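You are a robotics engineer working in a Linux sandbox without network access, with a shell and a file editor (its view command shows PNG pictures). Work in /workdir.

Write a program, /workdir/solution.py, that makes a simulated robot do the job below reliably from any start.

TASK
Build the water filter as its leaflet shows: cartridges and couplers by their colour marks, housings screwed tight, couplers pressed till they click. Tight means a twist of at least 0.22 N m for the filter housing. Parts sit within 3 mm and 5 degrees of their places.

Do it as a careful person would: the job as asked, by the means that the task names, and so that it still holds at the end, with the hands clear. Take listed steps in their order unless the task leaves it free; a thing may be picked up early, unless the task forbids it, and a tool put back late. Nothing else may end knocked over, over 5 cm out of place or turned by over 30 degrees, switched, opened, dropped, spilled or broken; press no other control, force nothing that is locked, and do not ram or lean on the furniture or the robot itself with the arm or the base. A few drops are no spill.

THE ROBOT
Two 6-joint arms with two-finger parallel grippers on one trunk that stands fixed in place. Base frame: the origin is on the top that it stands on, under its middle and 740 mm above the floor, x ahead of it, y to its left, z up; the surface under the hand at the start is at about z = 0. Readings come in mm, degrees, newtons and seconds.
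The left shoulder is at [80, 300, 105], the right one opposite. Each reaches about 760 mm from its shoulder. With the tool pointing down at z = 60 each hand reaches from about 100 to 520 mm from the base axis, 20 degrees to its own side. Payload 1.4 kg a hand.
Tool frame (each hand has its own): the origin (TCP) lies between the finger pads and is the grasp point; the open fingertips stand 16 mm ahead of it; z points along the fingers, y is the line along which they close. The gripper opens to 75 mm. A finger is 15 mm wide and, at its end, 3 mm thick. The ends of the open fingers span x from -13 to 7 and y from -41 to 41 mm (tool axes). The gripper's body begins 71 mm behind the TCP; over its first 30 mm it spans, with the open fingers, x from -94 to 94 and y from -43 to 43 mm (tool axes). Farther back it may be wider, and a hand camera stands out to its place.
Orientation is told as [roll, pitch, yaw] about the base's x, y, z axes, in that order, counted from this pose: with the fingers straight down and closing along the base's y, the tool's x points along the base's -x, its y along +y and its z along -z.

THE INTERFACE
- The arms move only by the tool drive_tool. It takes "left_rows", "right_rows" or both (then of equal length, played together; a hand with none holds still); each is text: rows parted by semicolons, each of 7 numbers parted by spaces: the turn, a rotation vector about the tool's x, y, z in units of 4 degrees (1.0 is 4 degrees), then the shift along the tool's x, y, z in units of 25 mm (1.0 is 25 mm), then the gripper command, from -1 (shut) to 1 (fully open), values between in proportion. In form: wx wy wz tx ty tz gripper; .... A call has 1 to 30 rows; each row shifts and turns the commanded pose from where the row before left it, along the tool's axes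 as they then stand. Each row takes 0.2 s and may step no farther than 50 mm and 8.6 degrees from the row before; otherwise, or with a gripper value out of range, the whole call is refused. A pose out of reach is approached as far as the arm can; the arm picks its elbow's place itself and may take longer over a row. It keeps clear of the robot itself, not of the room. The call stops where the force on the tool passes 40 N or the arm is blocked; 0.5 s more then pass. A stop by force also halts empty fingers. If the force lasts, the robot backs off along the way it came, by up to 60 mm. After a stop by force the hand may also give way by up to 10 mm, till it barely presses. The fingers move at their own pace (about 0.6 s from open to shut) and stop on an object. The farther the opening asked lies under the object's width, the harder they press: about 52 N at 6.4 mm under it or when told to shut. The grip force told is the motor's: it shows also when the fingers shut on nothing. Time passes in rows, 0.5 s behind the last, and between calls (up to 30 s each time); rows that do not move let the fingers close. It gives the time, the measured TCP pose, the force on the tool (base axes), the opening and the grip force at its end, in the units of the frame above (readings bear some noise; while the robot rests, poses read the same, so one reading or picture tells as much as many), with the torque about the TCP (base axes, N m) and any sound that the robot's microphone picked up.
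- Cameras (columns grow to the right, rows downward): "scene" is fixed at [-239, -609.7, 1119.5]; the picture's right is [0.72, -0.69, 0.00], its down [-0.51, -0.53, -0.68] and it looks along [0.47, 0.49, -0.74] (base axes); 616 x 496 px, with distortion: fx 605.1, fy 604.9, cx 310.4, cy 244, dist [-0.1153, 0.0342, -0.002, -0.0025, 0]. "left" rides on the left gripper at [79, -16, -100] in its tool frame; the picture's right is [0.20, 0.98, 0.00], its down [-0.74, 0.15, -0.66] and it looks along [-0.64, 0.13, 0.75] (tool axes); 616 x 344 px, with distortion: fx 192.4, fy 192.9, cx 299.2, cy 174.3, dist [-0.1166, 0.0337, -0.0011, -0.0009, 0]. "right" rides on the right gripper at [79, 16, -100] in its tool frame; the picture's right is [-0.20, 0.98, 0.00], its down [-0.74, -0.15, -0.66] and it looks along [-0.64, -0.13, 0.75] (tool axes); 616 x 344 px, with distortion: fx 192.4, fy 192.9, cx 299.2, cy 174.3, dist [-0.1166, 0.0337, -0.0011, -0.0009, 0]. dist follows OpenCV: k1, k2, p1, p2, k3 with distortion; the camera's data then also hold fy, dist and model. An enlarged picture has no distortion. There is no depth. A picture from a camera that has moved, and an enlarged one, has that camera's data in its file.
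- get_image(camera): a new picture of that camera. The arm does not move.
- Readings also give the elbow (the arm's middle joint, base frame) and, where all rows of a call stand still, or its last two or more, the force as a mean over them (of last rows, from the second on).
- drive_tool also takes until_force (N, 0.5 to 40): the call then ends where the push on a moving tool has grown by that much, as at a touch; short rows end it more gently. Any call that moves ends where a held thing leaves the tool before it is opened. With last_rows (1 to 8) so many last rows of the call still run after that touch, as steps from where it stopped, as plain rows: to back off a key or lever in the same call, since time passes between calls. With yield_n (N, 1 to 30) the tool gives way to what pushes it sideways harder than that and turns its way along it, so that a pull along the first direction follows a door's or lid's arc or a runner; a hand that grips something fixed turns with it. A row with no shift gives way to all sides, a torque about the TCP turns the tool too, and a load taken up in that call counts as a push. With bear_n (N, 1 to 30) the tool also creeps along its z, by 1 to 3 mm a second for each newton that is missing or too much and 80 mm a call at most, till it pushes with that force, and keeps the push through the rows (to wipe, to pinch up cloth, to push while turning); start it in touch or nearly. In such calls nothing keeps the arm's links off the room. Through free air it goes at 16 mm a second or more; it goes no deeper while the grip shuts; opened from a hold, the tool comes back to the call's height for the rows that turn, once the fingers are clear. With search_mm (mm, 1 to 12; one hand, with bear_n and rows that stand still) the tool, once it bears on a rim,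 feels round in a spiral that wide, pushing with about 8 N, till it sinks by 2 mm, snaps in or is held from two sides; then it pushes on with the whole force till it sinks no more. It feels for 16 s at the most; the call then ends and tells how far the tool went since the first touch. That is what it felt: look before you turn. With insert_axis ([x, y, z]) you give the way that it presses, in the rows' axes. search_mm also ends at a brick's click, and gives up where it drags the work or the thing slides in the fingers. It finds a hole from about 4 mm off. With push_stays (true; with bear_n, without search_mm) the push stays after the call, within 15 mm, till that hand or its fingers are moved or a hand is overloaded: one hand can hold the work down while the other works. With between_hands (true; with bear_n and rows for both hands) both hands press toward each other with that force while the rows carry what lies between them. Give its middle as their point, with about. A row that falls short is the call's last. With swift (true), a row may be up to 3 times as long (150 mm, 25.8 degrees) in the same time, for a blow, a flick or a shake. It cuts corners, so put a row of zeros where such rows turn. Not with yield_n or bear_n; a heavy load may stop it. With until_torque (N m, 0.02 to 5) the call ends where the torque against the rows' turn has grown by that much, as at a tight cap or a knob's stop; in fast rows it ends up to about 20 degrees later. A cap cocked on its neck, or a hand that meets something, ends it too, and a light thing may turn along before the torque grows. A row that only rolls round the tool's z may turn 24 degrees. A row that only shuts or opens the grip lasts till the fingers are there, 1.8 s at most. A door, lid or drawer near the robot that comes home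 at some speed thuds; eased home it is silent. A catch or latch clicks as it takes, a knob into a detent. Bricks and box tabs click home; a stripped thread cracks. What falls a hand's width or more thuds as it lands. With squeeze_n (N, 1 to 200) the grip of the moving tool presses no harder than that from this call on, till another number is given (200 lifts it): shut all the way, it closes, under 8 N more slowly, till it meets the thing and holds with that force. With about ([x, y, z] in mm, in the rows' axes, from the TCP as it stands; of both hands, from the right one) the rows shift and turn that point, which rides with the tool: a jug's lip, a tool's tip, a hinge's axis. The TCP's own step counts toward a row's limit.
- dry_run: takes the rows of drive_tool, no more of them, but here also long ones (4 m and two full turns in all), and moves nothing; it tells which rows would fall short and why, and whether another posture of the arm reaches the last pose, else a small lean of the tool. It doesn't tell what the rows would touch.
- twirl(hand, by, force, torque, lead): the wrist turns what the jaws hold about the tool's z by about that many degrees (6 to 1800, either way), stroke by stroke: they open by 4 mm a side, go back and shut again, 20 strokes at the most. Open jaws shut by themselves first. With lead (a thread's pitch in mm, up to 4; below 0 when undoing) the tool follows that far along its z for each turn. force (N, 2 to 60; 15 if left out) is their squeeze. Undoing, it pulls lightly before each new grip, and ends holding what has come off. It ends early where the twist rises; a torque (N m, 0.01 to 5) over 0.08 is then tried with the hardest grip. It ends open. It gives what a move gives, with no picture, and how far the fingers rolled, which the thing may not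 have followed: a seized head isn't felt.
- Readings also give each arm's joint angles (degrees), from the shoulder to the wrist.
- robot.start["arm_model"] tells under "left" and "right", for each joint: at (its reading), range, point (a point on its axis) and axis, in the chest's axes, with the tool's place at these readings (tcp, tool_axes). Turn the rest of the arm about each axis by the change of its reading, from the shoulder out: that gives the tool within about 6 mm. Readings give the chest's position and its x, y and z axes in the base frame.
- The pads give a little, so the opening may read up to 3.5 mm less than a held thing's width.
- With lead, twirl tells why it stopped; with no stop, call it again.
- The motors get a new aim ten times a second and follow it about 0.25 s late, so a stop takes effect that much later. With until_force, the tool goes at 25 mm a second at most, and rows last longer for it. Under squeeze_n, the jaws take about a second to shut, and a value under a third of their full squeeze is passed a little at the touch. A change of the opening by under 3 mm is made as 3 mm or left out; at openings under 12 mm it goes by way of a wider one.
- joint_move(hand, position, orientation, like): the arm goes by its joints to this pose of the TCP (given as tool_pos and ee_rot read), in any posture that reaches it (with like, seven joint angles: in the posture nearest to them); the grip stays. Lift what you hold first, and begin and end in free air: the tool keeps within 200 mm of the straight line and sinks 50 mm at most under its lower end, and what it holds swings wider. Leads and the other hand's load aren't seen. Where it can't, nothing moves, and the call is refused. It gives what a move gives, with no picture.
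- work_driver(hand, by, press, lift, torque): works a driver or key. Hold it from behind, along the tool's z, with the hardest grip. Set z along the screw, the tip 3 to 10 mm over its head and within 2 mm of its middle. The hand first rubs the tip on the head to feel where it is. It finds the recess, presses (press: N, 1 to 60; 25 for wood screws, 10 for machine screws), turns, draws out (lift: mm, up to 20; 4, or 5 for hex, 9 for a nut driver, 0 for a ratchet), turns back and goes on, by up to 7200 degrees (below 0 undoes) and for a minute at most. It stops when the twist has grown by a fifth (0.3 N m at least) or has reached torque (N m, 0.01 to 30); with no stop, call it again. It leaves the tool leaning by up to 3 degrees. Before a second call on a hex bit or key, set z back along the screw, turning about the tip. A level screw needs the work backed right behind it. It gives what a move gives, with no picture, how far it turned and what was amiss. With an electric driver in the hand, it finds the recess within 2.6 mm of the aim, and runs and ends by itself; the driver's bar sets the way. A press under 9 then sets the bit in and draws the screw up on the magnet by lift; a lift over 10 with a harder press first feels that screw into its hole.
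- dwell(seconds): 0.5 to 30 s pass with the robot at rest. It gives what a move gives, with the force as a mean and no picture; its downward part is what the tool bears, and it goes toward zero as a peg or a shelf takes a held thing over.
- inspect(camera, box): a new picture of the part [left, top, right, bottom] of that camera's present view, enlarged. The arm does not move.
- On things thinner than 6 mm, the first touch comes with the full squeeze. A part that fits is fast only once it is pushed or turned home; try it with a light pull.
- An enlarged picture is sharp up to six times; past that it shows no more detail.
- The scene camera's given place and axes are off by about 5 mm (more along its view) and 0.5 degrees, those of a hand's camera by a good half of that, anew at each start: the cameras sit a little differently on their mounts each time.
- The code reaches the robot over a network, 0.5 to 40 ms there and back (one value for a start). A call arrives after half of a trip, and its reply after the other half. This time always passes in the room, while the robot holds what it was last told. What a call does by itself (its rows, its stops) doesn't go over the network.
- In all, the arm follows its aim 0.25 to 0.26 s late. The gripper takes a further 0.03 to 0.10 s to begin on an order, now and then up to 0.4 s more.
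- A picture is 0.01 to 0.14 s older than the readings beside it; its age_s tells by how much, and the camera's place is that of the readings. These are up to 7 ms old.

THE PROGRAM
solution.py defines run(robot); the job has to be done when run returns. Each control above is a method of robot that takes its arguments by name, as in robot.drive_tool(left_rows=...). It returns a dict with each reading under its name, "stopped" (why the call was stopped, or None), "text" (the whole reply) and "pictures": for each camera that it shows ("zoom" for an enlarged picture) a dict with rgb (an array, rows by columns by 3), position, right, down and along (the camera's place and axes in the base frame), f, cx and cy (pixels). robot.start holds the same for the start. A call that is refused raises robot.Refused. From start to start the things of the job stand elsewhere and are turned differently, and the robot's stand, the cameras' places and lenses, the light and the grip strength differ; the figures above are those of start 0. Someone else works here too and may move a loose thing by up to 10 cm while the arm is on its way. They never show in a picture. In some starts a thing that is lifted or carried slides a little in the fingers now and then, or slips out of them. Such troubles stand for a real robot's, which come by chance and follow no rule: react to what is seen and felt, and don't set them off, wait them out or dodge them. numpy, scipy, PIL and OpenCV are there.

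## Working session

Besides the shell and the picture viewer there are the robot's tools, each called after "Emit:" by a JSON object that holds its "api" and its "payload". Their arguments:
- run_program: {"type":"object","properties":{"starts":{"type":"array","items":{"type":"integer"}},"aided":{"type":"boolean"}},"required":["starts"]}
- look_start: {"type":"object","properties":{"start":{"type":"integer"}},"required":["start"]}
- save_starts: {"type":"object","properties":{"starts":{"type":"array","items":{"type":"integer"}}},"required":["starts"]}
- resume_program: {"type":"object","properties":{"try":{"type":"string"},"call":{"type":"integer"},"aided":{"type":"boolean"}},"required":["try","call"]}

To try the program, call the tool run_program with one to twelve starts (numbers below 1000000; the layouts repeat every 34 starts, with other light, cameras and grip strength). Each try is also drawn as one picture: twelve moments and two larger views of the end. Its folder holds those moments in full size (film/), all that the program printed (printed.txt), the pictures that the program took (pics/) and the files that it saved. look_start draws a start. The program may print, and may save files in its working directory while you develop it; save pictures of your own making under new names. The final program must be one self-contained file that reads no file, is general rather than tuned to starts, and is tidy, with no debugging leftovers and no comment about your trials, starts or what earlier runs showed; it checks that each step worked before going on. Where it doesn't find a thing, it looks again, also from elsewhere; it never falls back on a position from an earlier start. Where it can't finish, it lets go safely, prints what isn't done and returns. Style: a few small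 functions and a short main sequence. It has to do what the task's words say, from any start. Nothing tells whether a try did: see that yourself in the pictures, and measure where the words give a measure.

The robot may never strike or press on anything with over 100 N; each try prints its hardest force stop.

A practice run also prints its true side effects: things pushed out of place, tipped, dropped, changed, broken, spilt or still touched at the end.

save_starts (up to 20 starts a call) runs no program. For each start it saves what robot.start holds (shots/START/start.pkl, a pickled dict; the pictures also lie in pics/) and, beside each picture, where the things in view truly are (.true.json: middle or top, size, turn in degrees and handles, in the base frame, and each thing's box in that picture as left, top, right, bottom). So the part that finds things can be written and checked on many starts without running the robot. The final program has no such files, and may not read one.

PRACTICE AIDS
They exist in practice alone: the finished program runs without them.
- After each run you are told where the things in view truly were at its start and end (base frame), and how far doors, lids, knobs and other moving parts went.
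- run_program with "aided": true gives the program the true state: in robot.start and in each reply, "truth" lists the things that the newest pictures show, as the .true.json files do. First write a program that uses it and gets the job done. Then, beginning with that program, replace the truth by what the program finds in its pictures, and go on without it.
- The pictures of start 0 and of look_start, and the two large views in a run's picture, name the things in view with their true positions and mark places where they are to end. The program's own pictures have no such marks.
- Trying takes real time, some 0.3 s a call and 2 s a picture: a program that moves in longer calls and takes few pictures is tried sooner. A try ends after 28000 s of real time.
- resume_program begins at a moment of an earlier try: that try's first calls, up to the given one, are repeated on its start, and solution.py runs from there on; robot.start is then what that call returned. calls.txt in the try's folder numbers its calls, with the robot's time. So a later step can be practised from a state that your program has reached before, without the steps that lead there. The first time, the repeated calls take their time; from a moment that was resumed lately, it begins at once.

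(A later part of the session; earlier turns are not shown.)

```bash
        raise Trouble('the filter base is not in sight')

    def read_marks(self, view, T):
        """Adds what a view shows of the colour marks on the base."""
        points = apply(T, [(x, -39, 0.2) for x in NECKS])
        pixels = view.project(points)
        rgb = cv2.remap(cv2.blur(view.rgb, (3, 3)), np.float32(pixels)[None], None, cv2.INTER_LINEAR)[0]
        seen = view.shows(pixels) & ~np.any([t.hides(points, view.eye) for t in (self.base.at(T), *view.screens)], axis=0)
        self.marks += seen[:, None] * np.array([likeness(colour, rgb) for colour in CARTRIDGES]).T

    def guesses(self, part, point):
        """The ways in which a part can rest around a point."""
        x, y, floor = point[0], point[1], self.floor(point)
        if part.kind == 'ring':
            return [standing(part, x, y, z) for z in (floor, floor + 12)]
        turns = range(0, 180 if part.kind == 'cartridge' else 360, 15)
        return [standing(part, x, y, floor)] + [lying(part, x, y, floor, angle) for angle in turns]

    def hints(self, view, part):
        """Places where a view has the part's colour without a known reason."""
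        blur = 6 * view.f * max(-view.T[2, 2], 0.3) / view.eye[2]
        like, pixels = cv2.GaussianBlur(likeness(part.colour, view.rgb), (0, 0), blur), view.project(GROUND)
        values = cv2.remap(like, np.float32(pixels)[None], None, cv2.INTER_LINEAR)[0] * view.shows(pixels)
        for thing in [*self.things(part, self.board), *view.screens]:
            some = np.flatnonzero(values > 0.08)
            values[some] *= ~thing.hides(GROUND[some] + (GROUND[some] - view.eye) / 50, view.eye)
        for _ in range(6):
            if values.max() > 0.08:
                yield (point := GROUND[values.argmax()])
                values[norm(GROUND - point, axis=1) < 55] = 0

    def overlaps(self, thing, part):
        """Would a part there be inside the leaflet, or be another one that is known already?"""
        return self.leaflet.distance(thing.centre[None])[0] < 0 or any(
            other.distance(thing.centre[None])[0] < 0.5 * part.radius and other.kind != 'ring'
            or norm(other.centre - thing.centre) < 20 for other in self.parts
            if other is not part and other.T is not None and other.colour == part.colour and other.kind == part.kind)

    def close_look(self, part, guess, arm=None, reach=15):
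        """The best fit of a part near a guess, and its score."""
        view, others = self.look(guess.cloud, reach + 5, arm), self.things(part)
        found, score = search(view, [guess], reach, others)
        if score < SURE + 0.1 and part.kind != 'ring' and part.seat is None:
            found, score = max((found, score), search(view, self.guesses(part, found.centre), reach + 15, others),
                               key=lambda fitted: fitted[1])
        return found.at(aligned(found.T, guess.T)), 0 if self.overlaps(found, part) else score

    def confirm(self, part, arm=None, least=LIKELY):
        """Looks closely at where a part should be; notes its pose, or that it is gone."""
        found, score = self.close_look(part, part, arm, 10 if arm else 15)
        part.T = found.T if score > least else None
        return score > least

    def seek(self, views, parts, arm):
        """Looks for parts of one kind and colour all over some views."""
        part = parts[0]
        fits = [search(view, self.guesses(part, point), part.length / 2 + 30, self.things(), 3)
                for view in views for point in self.hints(view, part)]
        close = []
        for found, score in sorted(fits, key=lambda fitted: -fitted[1]):
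            fresh = all(norm(found.centre - other.centre) > 15 for other, _ in close) and not self.overlaps(found, part)
            if fresh and score > SURE / 2 and len(close) < len(parts) + 2:
                close.append(self.close_look(part, found, arm))
        for found, score in sorted(close, key=lambda fitted: -fitted[1]):
            if parts and score > SURE and not self.overlaps(found, parts[0]):
                parts.pop(0).T = found.T

    def survey(self, wanted):
        """Looks for the parts whose places are not known, till the wanted ones are found."""
        y = self.board.centre[1]
        patches = [box((x - 110, x + 110), (y + side - 110, y + side + 110), (0, 40)).points
                   for x, side in ((450, -330), (450, 330), (220, -330), (220, 330), (250, 0))]
        for views, arm in self.outlooks(patches):
            for name in sorted({part.name for part in self.missing()}):
                self.seek(views, [part for part in self.missing() if part.name == name], arm)
            if all(part.T is not None for part in wanted):
                break

    def refresh(self):
        """Checks by the scene camera that the loose parts have stayed in their places."""
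        bodies = [arm.body for arm in self.arms]
        for part in self.loose():
            if part.T is not None and self.scene.covers(part.cloud).all():
                hidden = np.any([thing.hides(part.cloud, self.scene.T[:3, 3]) for thing in (*bodies, *self.things(part))], axis=0)
                if hidden.mean() < 0.2:
                    self.confirm(part)

    def calibrate(self, arm):
        """Learns an arm's errors from its views of the base, and where its fingers are."""
        self.make_way(arm)
        arm.errors, arm.lens = np.zeros((4, 6)), np.eye(4)
        q = self.vantages(arm, self.base.cloud[::9])
        chosen, samples, fingers = [q[norm(q[:, 4:] - (90, 0), axis=1).argmin()]], [], []
        for _ in range(13):
            self.travel(arm, chosen[-1])
            view = arm.look(self.base.cloud, 15 if len(samples) > 2 else 50)
            guesses = [self.base.at(self.base.T @ turn(z=a)) for a in ((0,) if len(samples) > 2 else (-5, 0, 5))]
            base, score = search(view, guesses, 25 if len(samples) > 2 else 80,
                                 self.things(self.base, self.board, self.fittings), spread=(30, 30, 20, 4, 4, 6))
            if score > LIKELY:
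                samples.append((arm.q, arm.play, inv(arm.T @ arm.lens) @ base.T))
                arm.adjust(samples, self.base.T)
                self.read_marks(view, base.T)
            if len(fingers) < 3:
                fingers.append(arm.finger_offset())
            if len(samples) == 9:
                break
            chosen.append(q[cdist(q, chosen).min(1).argmax()])
        arm.lens = shift(*-np.median(fingers, axis=0))
        if len(samples) < 6 or arm.adjust(samples, self.base.T) > 3:
            raise Trouble(f'the {arm.name} arm could not be calibrated')


E
python - <<'E'
import sys; sys.path+=['/workdir/tools']
from ed import *
sub('''GRIPS = {'ring': [(1.5, 26.75, 4, 12, 0), (1.5, -26.75, 4, 12, 0)],''',
'''GRIPS = {'ring': [(1.5, aside, 4, pad, cost) for aside in (26.75, -26.75) for pad, cost in ((12, 0), (14.5, 1.5))],''')
func('plan','''
def plan(bench, part, seat, chance):
    """The next move of a part toward its seat; chance is how much the choice may stray from the best."""
    grasps = grasps_of(part, bench.arms[0])
    flips = [np.eye(4), shift(z=part.length) @ turn(y=180)][:1 + (part.kind == 'cartridge' and not part.upright)]
    starts, ends = np.vstack([part.T @ flip @ SPINS for flip in flips]), seat @ SPINS

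    def table(poses, seating=False):
        costs = np.stack([rate(bench, arm, part, grasps, poses, seating) for arm in bench.arms], 1)
        return costs + chance * bench.random.random(costs.shape[1:])

    picks = table(starts) + [[0.3 * arm.parked] for arm in bench.arms]
    puts = table(ends, True) + [blindness(bench.arms[0], part, grasp) for grasp in grasps]
    onward, targets = puts.min(0), [(ends, puts)]
    if (picks.min(0) + onward).min() > 6 and (states := resting_states(bench, part)):
        tables = np.split(table(np.vstack(states)), np.cumsum([len(state) for state in states])[:-1])
        best = np.array([t.min(0) for t in tables])
        for _ in range(2):
            values = (best + onward).min((1, 2)) + 3
            onward = np.minimum(onward, (best + values[:, None, None]).min(0))
        targets += [(state, t + value) for state, t, value in zip(states, tables, values)]
    totals = picks.min(0) + onward
    a, g = np.unravel_index(totals.argmin(), totals.shape)
    poses, _ = min(targets, key=lambda target: target[1][:, a, g].min())
    return Move(totals.min(), part, bench.arms[a], grasps[g], starts[picks[:, a, g].argmin()], poses, poses is ends)


def best_pose(bench, arm, grasp, poses, seating=False):
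    """The best of some poses for the held part, as it really sits in the hand."""
    grasp.T = inv(arm.hold)
    costs = rate(bench, arm, arm.held, [grasp], poses, seating)
    if not np.isfinite(costs.min()):
        raise Trouble(f'the {arm.held.name} cannot be put there as it is held')
    return poses[costs.argmin()]


def plan_strokes(bench, housing):
    """An arm and a grasp for a housing's knob, the housing's pose at a stroke's start, and the stroke's angle."""
    grasps, options = [Grasp(120, 0, 37, 6, tilt / 100, tilt, 56) for tilt in (30, 40, 50)], []
    for arm in bench.arms:
        costs = rate(bench, arm, housing, grasps, housing.T @ SPINS)
        for count in (4, 6, 7):
            worst = np.max([np.roll(costs, k, axis=0) for k in range(count + 1)], axis=0)
            spin, g = np.unravel_index(worst.argmin(), worst.shape)
            options.append((worst.min() - 0.4 * count + 0.3 * arm.parked, arm, grasps[g], housing.T @ SPINS[spin], 15 * count))
    return cheapest(options, f'no way to turn the {housing.name}')[1:]


def plan_press(bench, coupler):
    """An arm, a grasp and the coupler's pose for a push that runs nearly through the wrist."""
    grasps, poses, options = [Grasp(45, 0, 11, 9, 0, tilt) for tilt in range(0, 41, 5)], coupler.T @ SPINS, []
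    for arm in bench.arms:
        for (i, g), cost in np.ndenumerate(rate(bench, arm, coupler, grasps, poses)):
            if np.isfinite(cost):
                strain = 5 * norm(arm.yielding(arm.solve(poses[i] @ grasps[g].T))[3:])
                options.append((cost + strain + 0.3 * arm.parked, arm, grasps[g], poses[i]))
    return cheapest(options, f'no way to press the {coupler.name}')[1:]


def cheapest(options, complaint):
    best = min(options, key=lambda option: option[0], default=[np.inf])
    if not np.isfinite(best[0]):
        raise Trouble(complaint)
    return best
''','')
sub('def __init__(self, height, aside, width, pad, cost, tilt):','def __init__(self, height, aside, width, pad, cost, tilt, opening=None):',
'self.opening = 14 if aside else min(width + 24, OPEN)','self.opening = opening or (14 if aside else min(width + 24, OPEN))',
'''SPINS = hinge(2, np.arange(0, 360, 15))
''','''SPINS = hinge(2, np.arange(0, 360, 15))
Move = collections.namedtuple('Move', 'cost part arm grasp start ends seating')
''','import contextlib','import collections\nimport contextlib')
E
cat > src/7_moves.py <<'E'
# ------------------------------------------------------- taking and putting

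SQUEEZE = {'ring': 10, 'cartridge': 25, 'housing': 30, 'coupler': 40}
# Heights above the base: at which a part meets what it goes over, at which it is let go, at which it then rests.
MOUTH = {'ring': 14.5, 'cartridge': 19, 'housing': 12, 'coupler': 23}
LET_GO = {'ring': 14.5, 'cartridge': 0, 'housing': 9, 'coupler': 5}
REST = {'ring': 0, 'cartridge': 0, 'housing': 9, 'coupler': 5}
PITCH, SCREWED = 3, 3           # the housing's thread, and its height when tight
TIGHT = 0.42                    # N m over what free turning reads; 0.22 are asked for


def see_base(bench, view):
    """The base's pose as a hand's camera sees it, which holds for that hand's posture."""
    others = bench.things(bench.base, bench.board, bench.fittings, *bench.seated())
    spread = (8, 8, 5, 1, 1, 2)
    base, _ = search(view, [bench.assembly()], 12, others, spread=spread)
    base, score = max((fit(view, base.at(base.T @ shift(x)), spread, others, (4, 3, 2, 2)) for x in (-3.5, 0, 3.5)),
                      key=lambda found: found[1])
    if score < FAINT:
        raise Trouble('the base is no longer in its place')
    move = gap(bench.base.T, base.T)
    bench.move_base(around(bench.base.T[:3, 3], twist(move * (1, 1, 0, 0, 0, 1))) @ bench.base.T)
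    return base.T


def see_held(arm, view=None):
    """Measures how the held part sits between the fingers; it may have slid."""
    view = (view or arm.look(apply(arm.T @ arm.hold, arm.held.points), 15)).within(arm.T)
    part, spread = arm.held.at(arm.hold), (5, 1.5, 5, 3, 8, 1.5)
    coarse, _ = fit(view.shrunk(view.scale(part.centre) / 0.6), part, spread, (), (12, 9, 7, 5, 3))
    slid, kept = fit(view, coarse, spread, (), (6, 4, 3, 2, 2)), fit(view, part, [1] * 6, (), (4, 3, 2, 2))
    found, score = slid if slid[1] > kept[1] + 0.05 else kept
    if score < FAINT:
        raise Trouble(f'the {part.name} is not seen in the hand')
    arm.hold = aligned(found.T, arm.hold)
    return found, score


def approach(bench, arm, part, grasp, where):
    """Brings the open fingers around a part that should be in the pose where."""
    bench.make_way(arm)
    part.T, arm.width = where, grasp.opening
    bench.travel(arm, arm.solve(backed(where @ grasp.T, 60)))
    for distance, least in ((20, LIKELY), (0, FAINT)):
        if not bench.confirm(part, arm, least):
            raise Trouble(f'the {part.name} is no longer in its place')
        if norm(part.centre - part.at(where).centre) > 18 or lean(part.T, where) > 12:
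            raise Trouble(f'the {part.name} lies elsewhere')
        arm.settle(backed(part.T @ grasp.T, distance), 1.5 + distance / 10, tries=4)


def pick(bench, arm, part, grasp, where):
    approach(bench, arm, part, grasp, where)
    arm.grip(0, SQUEEZE[part.kind])
    arm.held, arm.hold = part, inv(arm.T) @ part.T
    arm.withdraw(raised(arm.T, max(40, RISE[part.kind] * (bench.floor(part.centre) == BASE_TOP))))
    see_held(arm)


def let_go(arm, opening):
    """Opens the fingers and draws them back."""
    if arm.held:
        arm.held.T, arm.held = arm.T @ arm.hold, None
    arm.grip(opening)
    arm.withdraw(backed(arm.T, 60))


def put_down(bench, arm, grasp, poses):
    """Puts the held part on the table, in one of some poses."""
    part, where = arm.held, best_pose(bench, arm, grasp, poses)
    bench.travel(arm, arm.solve(raised(where, 40) @ inv(arm.hold)))
    see_held(arm)
    arm.settle(raised(where, 14) @ inv(arm.hold), 2.5, tries=3)
    arm.glide(raised(where, -8) @ inv(arm.hold), 4)
    arm.relax()
    let_go(arm, grasp.opening)
    bench.confirm(part, arm)


def align(bench, arm, goal, height, within=0.8):
    """Brings the held part to a height above a pose that is told in the base's axes; gives the base's pose."""
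    for _ in range(4):
        view = arm.look(np.vstack([apply(arm.T @ arm.hold, arm.held.points), apply(bench.base.T, goal[:3, 3])]), 60)
        see_held(arm, view)
        view.screens.append(arm.held.at(arm.T @ arm.hold))
        base = see_base(bench, view)
        if arm.settle(arm.above(base @ goal @ inv(arm.hold), height), within, arm.hold[:3, 3], 5) < 1.6 * within:
            break
    return base


def hook_on(bench, arm, grasp, goal):
    """Lowers a ring's far side beside the neck and pulls it close, so that the ring can drop home."""
    out = np.array([0, -2 * np.sign(grasp.aside), 0])
    base = align(bench, arm, goal @ shift(*out) @ grasp.dip, 9)
    arm.check(arm.dip(9.5))
    arm.settle(shift(*(base @ goal)[:3, :3] @ (-1.4 * out)) @ arm.T, 1.2, tries=2)


def slip_on(bench, arm, goal):
    """Lowers the held part over its spigot, neck or nipple till it rests."""
    kind = arm.held.kind
    if kind == 'housing':
        base = align(bench, arm, raised(goal, 88), 8, 2)
        arm.check(arm.glide(base @ raised(goal, 12) @ inv(arm.hold), 6))
    for _ in range(3):
        base = align(bench, arm, raised(goal, MOUTH[kind] - LET_GO[kind]), 7)
        arm.check(arm.dip(11))
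        for height in np.linspace(MOUTH[kind] - LET_GO[kind] - 4, -8, 4)[1:]:
            arm.check(arm.glide(base @ raised(goal, height) @ inv(arm.hold), 4, give=12))
        arm.relax()
        if (inv(base @ goal) @ arm.T @ arm.hold)[2, 3] < 6:
            return
        arm.withdraw(raised(arm.T, 10))
    raise Trouble(f'the {arm.held.name} does not go on')


def sits(bench, part, seat, arm=None):
    """Looks whether a part rests in a seat, and notes its pose."""
    part.seat = None
    there = part.at(bench.base.T @ seat)
    view = bench.look(there.cloud, 60 if arm else 20, arm)
    there.T = (see_base(bench, view) if arm else bench.base.T) @ seat
    askew = [there.T @ spin @ shift(0, 3, 6) @ turn(x=-13) for spin in SPINS[::3]] if part.kind == 'ring' else []
    found, score = max((search(view, [part.at(T)], 8, bench.things(part)) for T in (there.T, *askew)),
                       key=lambda fitted: fitted[1])
    off = gap(there.T, found.T)
    part.T = found.T if score > LIKELY else None
    if score > LIKELY and norm(off[:2]) < 3.5 and abs(off[2]) < 4.5 and lean(there.T, found.T) < 5:
        part.seat, part.T = seat, bench.base.T @ seat
    return part.seat is not None


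def carry(bench, move, seat):
    """Makes a move: to the seat, or to the table for a new grip."""
    _, part, arm, grasp, start, ends, seating = move
    pick(bench, arm, part, grasp, start)
    if not seating:
        return put_down(bench, arm, grasp, ends)
    goal = inv(bench.base.T) @ best_pose(bench, arm, grasp, ends, True)
    bench.travel(arm, arm.solve(raised(bench.base.T @ goal @ grasp.dip, RISE[part.kind]) @ inv(arm.hold)))
    if part.kind == 'ring':
        hook_on(bench, arm, grasp, goal)
    else:
        slip_on(bench, arm, goal)
    let_go(arm, grasp.opening)
    if not sits(bench, part, seat, arm):
        raise Trouble(f'the {part.name} does not sit right')


def screw(bench, housing):
    """Turns a housing down, stroke by stroke, till it takes the twist."""
    arm, grasp, start, span = plan_strokes(bench, housing)
    approach(bench, arm, housing, grasp, start)
    start, turned, free, firm = housing.T, 0, [], False

    def path(angles):
        poses = start @ shift(z=-min(turned / 360 * PITCH, REST['housing'] - SCREWED)) @ hinge(2, -angles) @ grasp.T
        q = arm.solve(poses)
        return arm.solve(poses, np.sign(q[-1] - arm.q))

    for _ in range(int(1000 / span) + 3):
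        arm.grip(0, 45 if firm else 25)
        if arm.opening < 30:
            raise Trouble('the fingers missed the knob')
        if firm:
            for angle in range(2, 32, 2):
                arm.check(arm.follow(path(np.full(3, angle)), give=15))
                if arm.felt('ft_torque')[2] > np.median(free or 0.2) + TIGHT:
                    arm.relax()
                    housing.seat = shift(housing.seat[0, 3], 0, SCREWED)
                    return let_go(arm, grasp.opening) or turned
            firm = False
        else:
            stopped = arm.follow(path(np.arange(5, span + 1, 5)), give=15, until_torque=0.3)
            firm = bool(stopped) or arm.felt('ft_torque')[2] > np.median(free or 0.2) + 0.2
            free += [] if firm else [arm.felt('ft_torque')[2]]
        angle = -heading(inv(start) @ arm.T @ inv(grasp.T))
        turned += angle
        arm.relax()
        arm.grip(grasp.opening)
        arm.check(arm.follow(path(np.linspace(angle, 0, int(abs(angle) / 7) + 3)[1:])))
        arm.resync()
        arm.settle(arm.pose(path(np.zeros(1))[0]), 2, tries=3)
    raise Trouble('the housing does not get tight')


def press(bench, coupler):
    """Pushes a coupler down, harder and harder, till it clicks."""
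    arm, grasp, where = plan_press(bench, coupler)
    approach(bench, arm, coupler, grasp, where)
    arm.grip(0, 50)
    q, clicks = arm.q, arm.clicks
    for force in range(9, 49, 3):
        stopped = arm.send([q - force * arm.yielding(q)] * 3, give=30)
        if arm.clicks > clicks or stopped or arm.felt('force')[2] > 37:
            break
    arm.relax()
    let_go(arm, grasp.opening)
    if arm.clicks == clicks:
        raise Trouble(f'the {coupler.name} did not click')


E
cat > src/8_job.py <<'E'
# ------------------------------------------------------------------ the job

def free_hand(bench, arm):
    """Puts down what a hand holds, and takes it out of the way."""
    if arm.parked:
        return
    arm.relax()
    if part := arm.held:
        with contextlib.suppress(Trouble):
            height = (arm.T @ arm.hold)[2, 3] - BASE_TOP - LET_GO[part.kind]
            arm.withdraw(raised(arm.T, np.clip(RISE[part.kind] - height, 10, 120)))
            if arm.opening > 1.5:
                grasp = Grasp(0, 0, arm.opening, 0, 0, 0)
                put_down(bench, arm, grasp, np.vstack(resting_states(bench, part)))
        if arm.held:
            let_go(arm, min(arm.opening + 24, OPEN))
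            part.T = None
    elif bench.clearance(arm, arm.balls(arm.q[None], arm.opening))[0] < 25:
        let_go(arm, max(arm.width, min(arm.opening + 16, OPEN)))
    bench.park(arm)


def persist(bench, step, *arguments, tries=5):
    """Tries a step till it works; after a setback the hands are freed and the base is looked for anew."""
    for setbacks in range(tries):
        try:
            if setbacks:
                for arm in bench.arms:
                    free_hand(bench, arm)
                bench.find_base()
            return step(bench, *arguments, setbacks)
        except (Trouble, bench.robot.Refused) as trouble:
            last = trouble
    raise Trouble(last)


def look_round(bench, _):
    bench.find_board()
    bench.find_base()
    for ring, x in zip(bench.parts, RESTS):
        ring.T = bench.board.T @ shift(x, -105, 21)
        bench.confirm(ring, least=SURE)
    bench.survey([])


def calibrate(bench, arm, _):
    before = bench.base.T
    bench.calibrate(arm)
    bench.find_base()
    if norm(gap(before, bench.base.T)) > 5:
        raise Trouble('the base was moved')


def install(bench, name, x, setbacks):
    """Gets a part of that name into its place along the base."""
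    parts = [part for part in bench.parts if part.name == name]
    kind = parts[0].kind
    seat = shift(x, 0, REST[kind])
    for part in parts if setbacks else ():
        if part.T is None or norm((part.T - bench.base.T @ seat)[:2, 3]) < 20:
            sits(bench, part, seat)
    for _ in range(4):
        if part := next((p for p in parts if p.seat is not None and p.seat[0, 3] == x), None):
            return {'housing': screw, 'coupler': press}[kind](bench, part) if kind in ('housing', 'coupler') else None
        bench.refresh()
        if bench.missing():
            bench.survey(bench.missing() if name in [part.name for part in bench.missing()] else [])
        moves = [plan(bench, part, bench.base.T @ shift(x, 0, LET_GO[kind]), setbacks)
                 for part in parts if part.seat is None and part.T is not None]
        carry(bench, cheapest(moves, f'no {name} can be found and brought to its place'), seat)
    raise Trouble(f'the {name} could not be gripped so that it goes on')


def steps(bench):
    """The leaflet's steps, as a part's name and its place along the base."""
    colours = max(itertools.permutations(range(3)), key=lambda order: bench.marks[range(3), order].sum())
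    return ([('black ring', x) for x in NECKS] + [(f'{CARTRIDGES[c]} cartridge', x) for c, x in zip(colours, NECKS)]
            + [('white housing', x) for x in NECKS] + [(f'{colour} coupler', x) for colour, x in NIPPLES.items()])


def run(robot):
    bench, done = Bench(robot), 0
    try:
        for arm in bench.arms:
            arm.rise()
        persist(bench, look_round)
        for arm in bench.arms:
            persist(bench, calibrate, arm)
        for name, x in steps(bench):
            persist(bench, install, name, x)
            done += 1
    except (Trouble, robot.Refused) as trouble:
        print(f'Stopped: {trouble}. Not done:', ', '.join(name for name, _ in steps(bench)[done:]))
    for arm in bench.arms:
        with contextlib.suppress(Trouble, robot.Refused):
            free_hand(bench, arm)
E
cat > dev/hook.py <<'E'




# ------------------------------------------------------------ dev only
import pickle, time, traceback, os, functools
np.set_printoptions(precision=2, suppress=True, linewidth=170)
_n, _print, BENCH, QUIET, VERBOSE = [0], print, [], [], False
def print(*a, **k):
    with open('log.txt', 'a') as f: _print(*a, file=f)
def clock(): return max(a.reply['clock'] for a in BENCH[0].arms) if BENCH else 0
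def draw(view, things, others=(), txt=''):
    im = np.ascontiguousarray(np.clip(view.rgb, 0, 255).astype('u1'))
    for t in things:
        p, u, n, c, _ = outline(view, t, [*others, *view.screens])
        if len(u) == 0: continue
        d, w = match_edges(view, u, n, c, 2)
        for a, b, e in zip(u, w, d): cv2.circle(im, (int(a[0] + .5), int(a[1] + .5)), 1, (0, 255, 0) if b > .3 and abs(e) < 1.5 else (255, 0, 255), -1)
    _n[0] += 1
    cv2.putText(im, f'{_n[0]} {txt}', (4, 20), 0, .6, (255, 255, 0), 2)
    cv2.imwrite(f'f{_n[0]:03d}.jpg', im[..., ::-1], [1, 80])
def plain(t):
    if isinstance(t.solids[0], Balls): return ('balls', np.c_[t.solids[0].centres, t.solids[0].radii], t.T)
    if t.name == 'fingers': return ('fingers', 2 * abs(t.points[:, 1]).min() - .4, t.T)
    if t.name == 'base': return ('base', [(p.name, p.seat) for p in BENCH[0].seated()] if len(t.solids) > 14 else [], t.T)
    return (t.name, None, t.T)
def dump(kind, view, thing, others):
    jpg = cv2.imencode('.jpg', np.clip(view.rgb / 1.3, 0, 255).astype('u1'), [1, 93])[1]
    pickle.dump(dict(kind=kind, jpg=jpg, f=view.f, middle=view.middle, T=view.T, screens=[plain(t) for t in view.screens],
                     thing=plain(thing), others=[plain(t) for t in others]), open(f'v{_n[0] + 1:03d}.pkl', 'wb'))
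_search = search
def search(view, guesses, reach, others=(), tries=4, spread=None):
    t, s = _search(view, guesses, reach, others, tries, spread)
    if tries != 3 and not QUIET:
        dump('search', view, guesses[0], others); draw(view, [t], others, f'{t.name} {s:.2f}')
        print(f'  f{_n[0]} {t.name} n{len(guesses)} s{s:.2f} at', t.centre.round(1), 'moved', (t.centre - guesses[0].centre).round(1), 'lean %.1f' % lean(t.T, np.eye(4)))
    return t, s
_note = Arm.note
def note(self, reply):
    new = reply is not getattr(self, 'reply', None); _note(self, reply)
    if new and reply is not self.robot.start and (reply['stopped'] or 'short' in reply['text'] or 'heard' in reply['text']):
        extra = ' | '.join(l for l in reply['text'].splitlines() if not l.startswith(('left_', 'right_', 'chest', 'clock', 'left joints', 'right joints')))
        print('   !', self.name, reply['clock'], 'aim-q', self.aim - self.q, 'F', reply[self.name + '_force'], extra[:300])
Arm.note = note
_jump = Arm.jump
def jump(self, q):
    try: _jump(self, q)
    except self.robot.Refused as e: print('   ! refused', self.name, str(e)[:150]); raise
Arm.jump = jump
def save(b, name):
    st = dict(arms=[(a.errors, a.lens, a.aim, a.width, a.lag, a.mount, a.camera.lens, a.camera.gain, a.hold, b.parts.index(a.held) if a.held else None) for a in b.arms],
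              scene=(b.scene.T, b.scene.fix, b.scene.gain, b.scene.lens), T=[t.T for t in (b.base, b.board, b.fittings, b.leaflet, *b.parts)],
              seat=[p.seat for p in b.parts], clock=clock(), marks=b.marks, parked=[a.parked for a in b.arms], random=b.random)
    slim = lambda lens: {**lens, 'rgb': np.zeros(lens['rgb'].shape, 'u1')[:1, :1], 'shape': lens['rgb'].shape}
    st['arms'] = [(*s[:6], slim(s[6]), *s[7:]) for s in st['arms']]; st['scene'] = (*st['scene'][:3], slim(st['scene'][3]))
    pickle.dump(st, open(name + '.pkl', 'wb'))
def load(robot, path):
    st = pickle.load(open(path, 'rb'))
    fat = lambda lens: {**lens, 'rgb': np.zeros(lens['shape'], 'u1')} if 'shape' in lens else lens
    robot.start['pictures'] = dict(scene=fat(st['scene'][3]), left=fat(st['arms'][0][6]), right=fat(st['arms'][1][6]))
    b = Bench(robot)
    for a, s, parked in zip(b.arms, st['arms'], st['parked']):
        a.errors, a.lens, a.aim, a.width, a.lag, a.mount, a.camera.lens, a.camera.gain, a.hold, held = s
        a.camera.lens = fat(a.camera.lens); a.held = None if held is None else b.parts[held]; a.note(robot.start); a.parked = parked
    b.scene.T, b.scene.fix, b.scene.gain, _ = st['scene']; b.marks, b.random = st['marks'], st['random']
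    for t, T in zip((b.base, b.board, b.fittings, b.leaflet, *b.parts), st['T']): t.T = T
    for p, s in zip(b.parts, st['seat']): p.seat = s
    return b
_init = Bench.__init__
def init(self, robot): _init(self, robot); BENCH[:] = [self]
Bench.__init__ = init
_see_held = see_held
def see_held(arm, view=None):
    view = view or arm.look(apply(arm.T @ arm.hold, arm.held.points), 15); h = arm.hold; dump('held', view.within(arm.T), arm.held.at(h), [])
    try: t, s = _see_held(arm, view)
    except Trouble: draw(view.within(arm.T), [arm.held.at(h)], (), 'held lost'); print(f'  f{_n[0]} held lost, opening', arm.opening); raise
    draw(view.within(arm.T), [t], (), f'held {t.name} {s:.2f}')
    print(f'  f{_n[0]} held {t.name} s{s:.2f} change', gap(h, arm.hold).round(1), 'opening', arm.opening)
    return t, s
_see_base = see_base
def see_base(b, view):
    others = b.things(b.base, b.board, b.fittings, *b.seated()); A = b.assembly(); dump('base', view, A, others); QUIET.append(1); T0 = b.base.T
    try: T = _see_base(b, view)
    except Trouble: draw(view, [A], others, 'base lost'); print(f'  f{_n[0]} base lost'); raise
    finally: QUIET.pop()
    s = fit(view, A.at(T), [1e-3] * 6, others, (2,))[1]
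    draw(view, [A.at(T)], others, 'base %.2f' % s); print(f'  f{_n[0]} base s{s:.2f} change', gap(T0, T).round(1))
    return T
def snap(b, points, margin, txt='', arm=None):
    v = b.look(np.atleast_2d(points), margin, arm); draw(v, [], (), txt); print(f'  f{_n[0]} snap', txt)
def state(arm, txt=''):
    r, h = arm.reply, arm.name
    print(f"   {txt} t={r['clock']} p", arm.T[:3, 3].round(1), 'F', r[h + '_force'], 'M', r[h + '_ft_torque'], 'open', r[h + '_opening'], r[h + '_grasp_force'], 'lead', arm.aim - arm.q)
_settle, _nudge = Arm.settle, Arm.nudge
def nudge(self, step):
    q = self.q; _nudge(self, step); self.tries += 1
    if VERBOSE: print('       nudge', step, 'did', self.q - q)
def settle(self, T, within=0.8, point=(0, 0, 0), tries=8):
    self.tries = 0; s = _settle(self, T, within, point, tries); print('     settle %.1f' % s, self.tries, 'miss', gap(T @ shift(*point), self.T @ shift(*point)).round(1)); return s
Arm.settle, Arm.nudge = settle, nudge
_relax = Arm.relax
def relax(self):
    if not hasattr(self, 'tries') or sys._getframe(1).f_code.co_name != 'settle': state(self, 'relax ' + sys._getframe(1).f_code.co_name)
    _relax(self)
import sys
Arm.relax = relax
def truth(b, *names, cam='scene'):
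    r = b.robot.get_image(camera=cam)
    for t in r.get('truth', []):
        if any(n in t['name'] for n in names): print('      truth', t['name'], t['centre'], 'yaw', t.get('yaw'), 'tilt', t.get('tilt'), t.get('foot_top_z'))
def logged(f, tell):
    @functools.wraps(f)
    def g(*a, **k):
        print(f'[{clock():.0f}s cpu{time.process_time():.0f}] {f.__name__}', tell(*a, **k))
        try: r = f(*a, **k)
        except Exception as e:
            if not hasattr(e, 'told'):
                e.told = 1; print(f'[{clock():.0f}s] TROUBLE in {f.__name__}: {type(e).__name__} {str(e)[:200]}', '<', ' < '.join(t.name for t in traceback.extract_tb(e.__traceback__)[:0:-1]))
            raise
        if r is not None: print(f'    {f.__name__} ->', r)
        return r
    return g
def tell_install(b, name, x, k):
    _s[0] += 1; save(b, f's{_s[0]:02d}'); return f'{name} x={x} setbacks={k} state s{_s[0]:02d} at {clock()}'
_s = [0]
install = logged(install, tell_install)
carry = logged(carry, lambda b, m, s: f'{m.part.name} at {m.part.centre.round()} up={m.part.upright} {m.arm.name} h{m.grasp.T[2, 3]:.0f} tilt {m.grasp.tilt} cost {m.cost:.1f} ' + ('seat' if m.seating else f'-> table {m.ends[0][:3, 3].round()} up={m.ends[0][2, 2] > .9}'))
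screw, press, free_hand = logged(screw, lambda *a: ''), logged(press, lambda *a: ''), logged(free_hand, lambda b, a: a.name)
look_round, calibrate = logged(look_round, lambda *a: ''), logged(calibrate, lambda b, a, k: a.name)
Bench.survey = logged(Bench.survey, lambda b, w: [p.name for p in b.missing()])
Bench.find_base = logged(Bench.find_base, lambda b: '')
_sits = sits
def sits(b, part, seat, arm=None):
    r = _sits(b, part, seat, arm); print('    sits', part.name, r); return r
_run = run
def run(robot):
    try: _run(robot)
    except Exception: print(traceback.format_exc())
    b = BENCH[0]; print(f'[{clock():.0f}s cpu{time.process_time():.0f}] END', b.marks.round(1).tolist())
    for a in b.arms: print(a.name, a.errors.round(1).tolist(), a.lens[:3, 3])
E
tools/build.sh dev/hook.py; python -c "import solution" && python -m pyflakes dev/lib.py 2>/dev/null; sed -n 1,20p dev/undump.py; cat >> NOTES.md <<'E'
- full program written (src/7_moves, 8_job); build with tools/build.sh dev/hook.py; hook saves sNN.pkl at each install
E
```

```text
import sys,pickle,glob; sys.path+=['/workdir/dev','/workdir/tools']
from lib import *
from mont import mont
np.set_printoptions(precision=2,suppress=True,linewidth=170)
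KINDS={t.name:t for t in (make_base(),make_board(),make_fittings(),make_leaflet(),make_stand(),*make_parts())}
def thing(p):
    n,e,T=p
    return (Thing('arm',[Balls(e)]) if n=='balls' else make_fingers(e) if n=='fingers' else KINDS[n]).at(T)
def undump(f):
    d=pickle.load(open(f,'rb'))
    return View(np.float32(d['rgb'])*1.3,d['f'],d['middle'],d['T'],[thing(p) for p in d['screens']]),thing(d['thing']),[thing(p) for p in d['others']],d['kind']
def pic(view,things,others=(),txt=''):
    im=np.ascontiguousarray(np.clip(view.rgb,0,255).astype('u1'))
    for t in things:
        p,u,n,c,_=outline(view,t,[*others,*view.screens])
        if len(u)==0: continue
        d,w=match_edges(view,u,n,c,2)
        for a,b,e in zip(u,w,d): cv2.circle(im,(int(a[0]+.5),int(a[1]+.5)),1,(0,255,0) if b>.3 and abs(e)<1.5 else (255,0,255),-1)
    cv2.putText(im,txt,(4,20),0,.6,(255,255,0),2); return im
```

```bash
cd /workdir && ls && wc -l src/*.py dev/hook.py solution.py
```

```text
dev
pics
runs
shots
solution.py
src
src_old1
start0
tools
   225 src/1_geometry.py
    80 src/2_things.py
   192 src/3_vision.py
   330 src/4_arm.py
   275 src/5_bench.py
   161 src/6_plan.py
   203 src/7_moves.py
    96 src/8_job.py
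   140 dev/hook.py
  1702 solution.py
  3404 total
```

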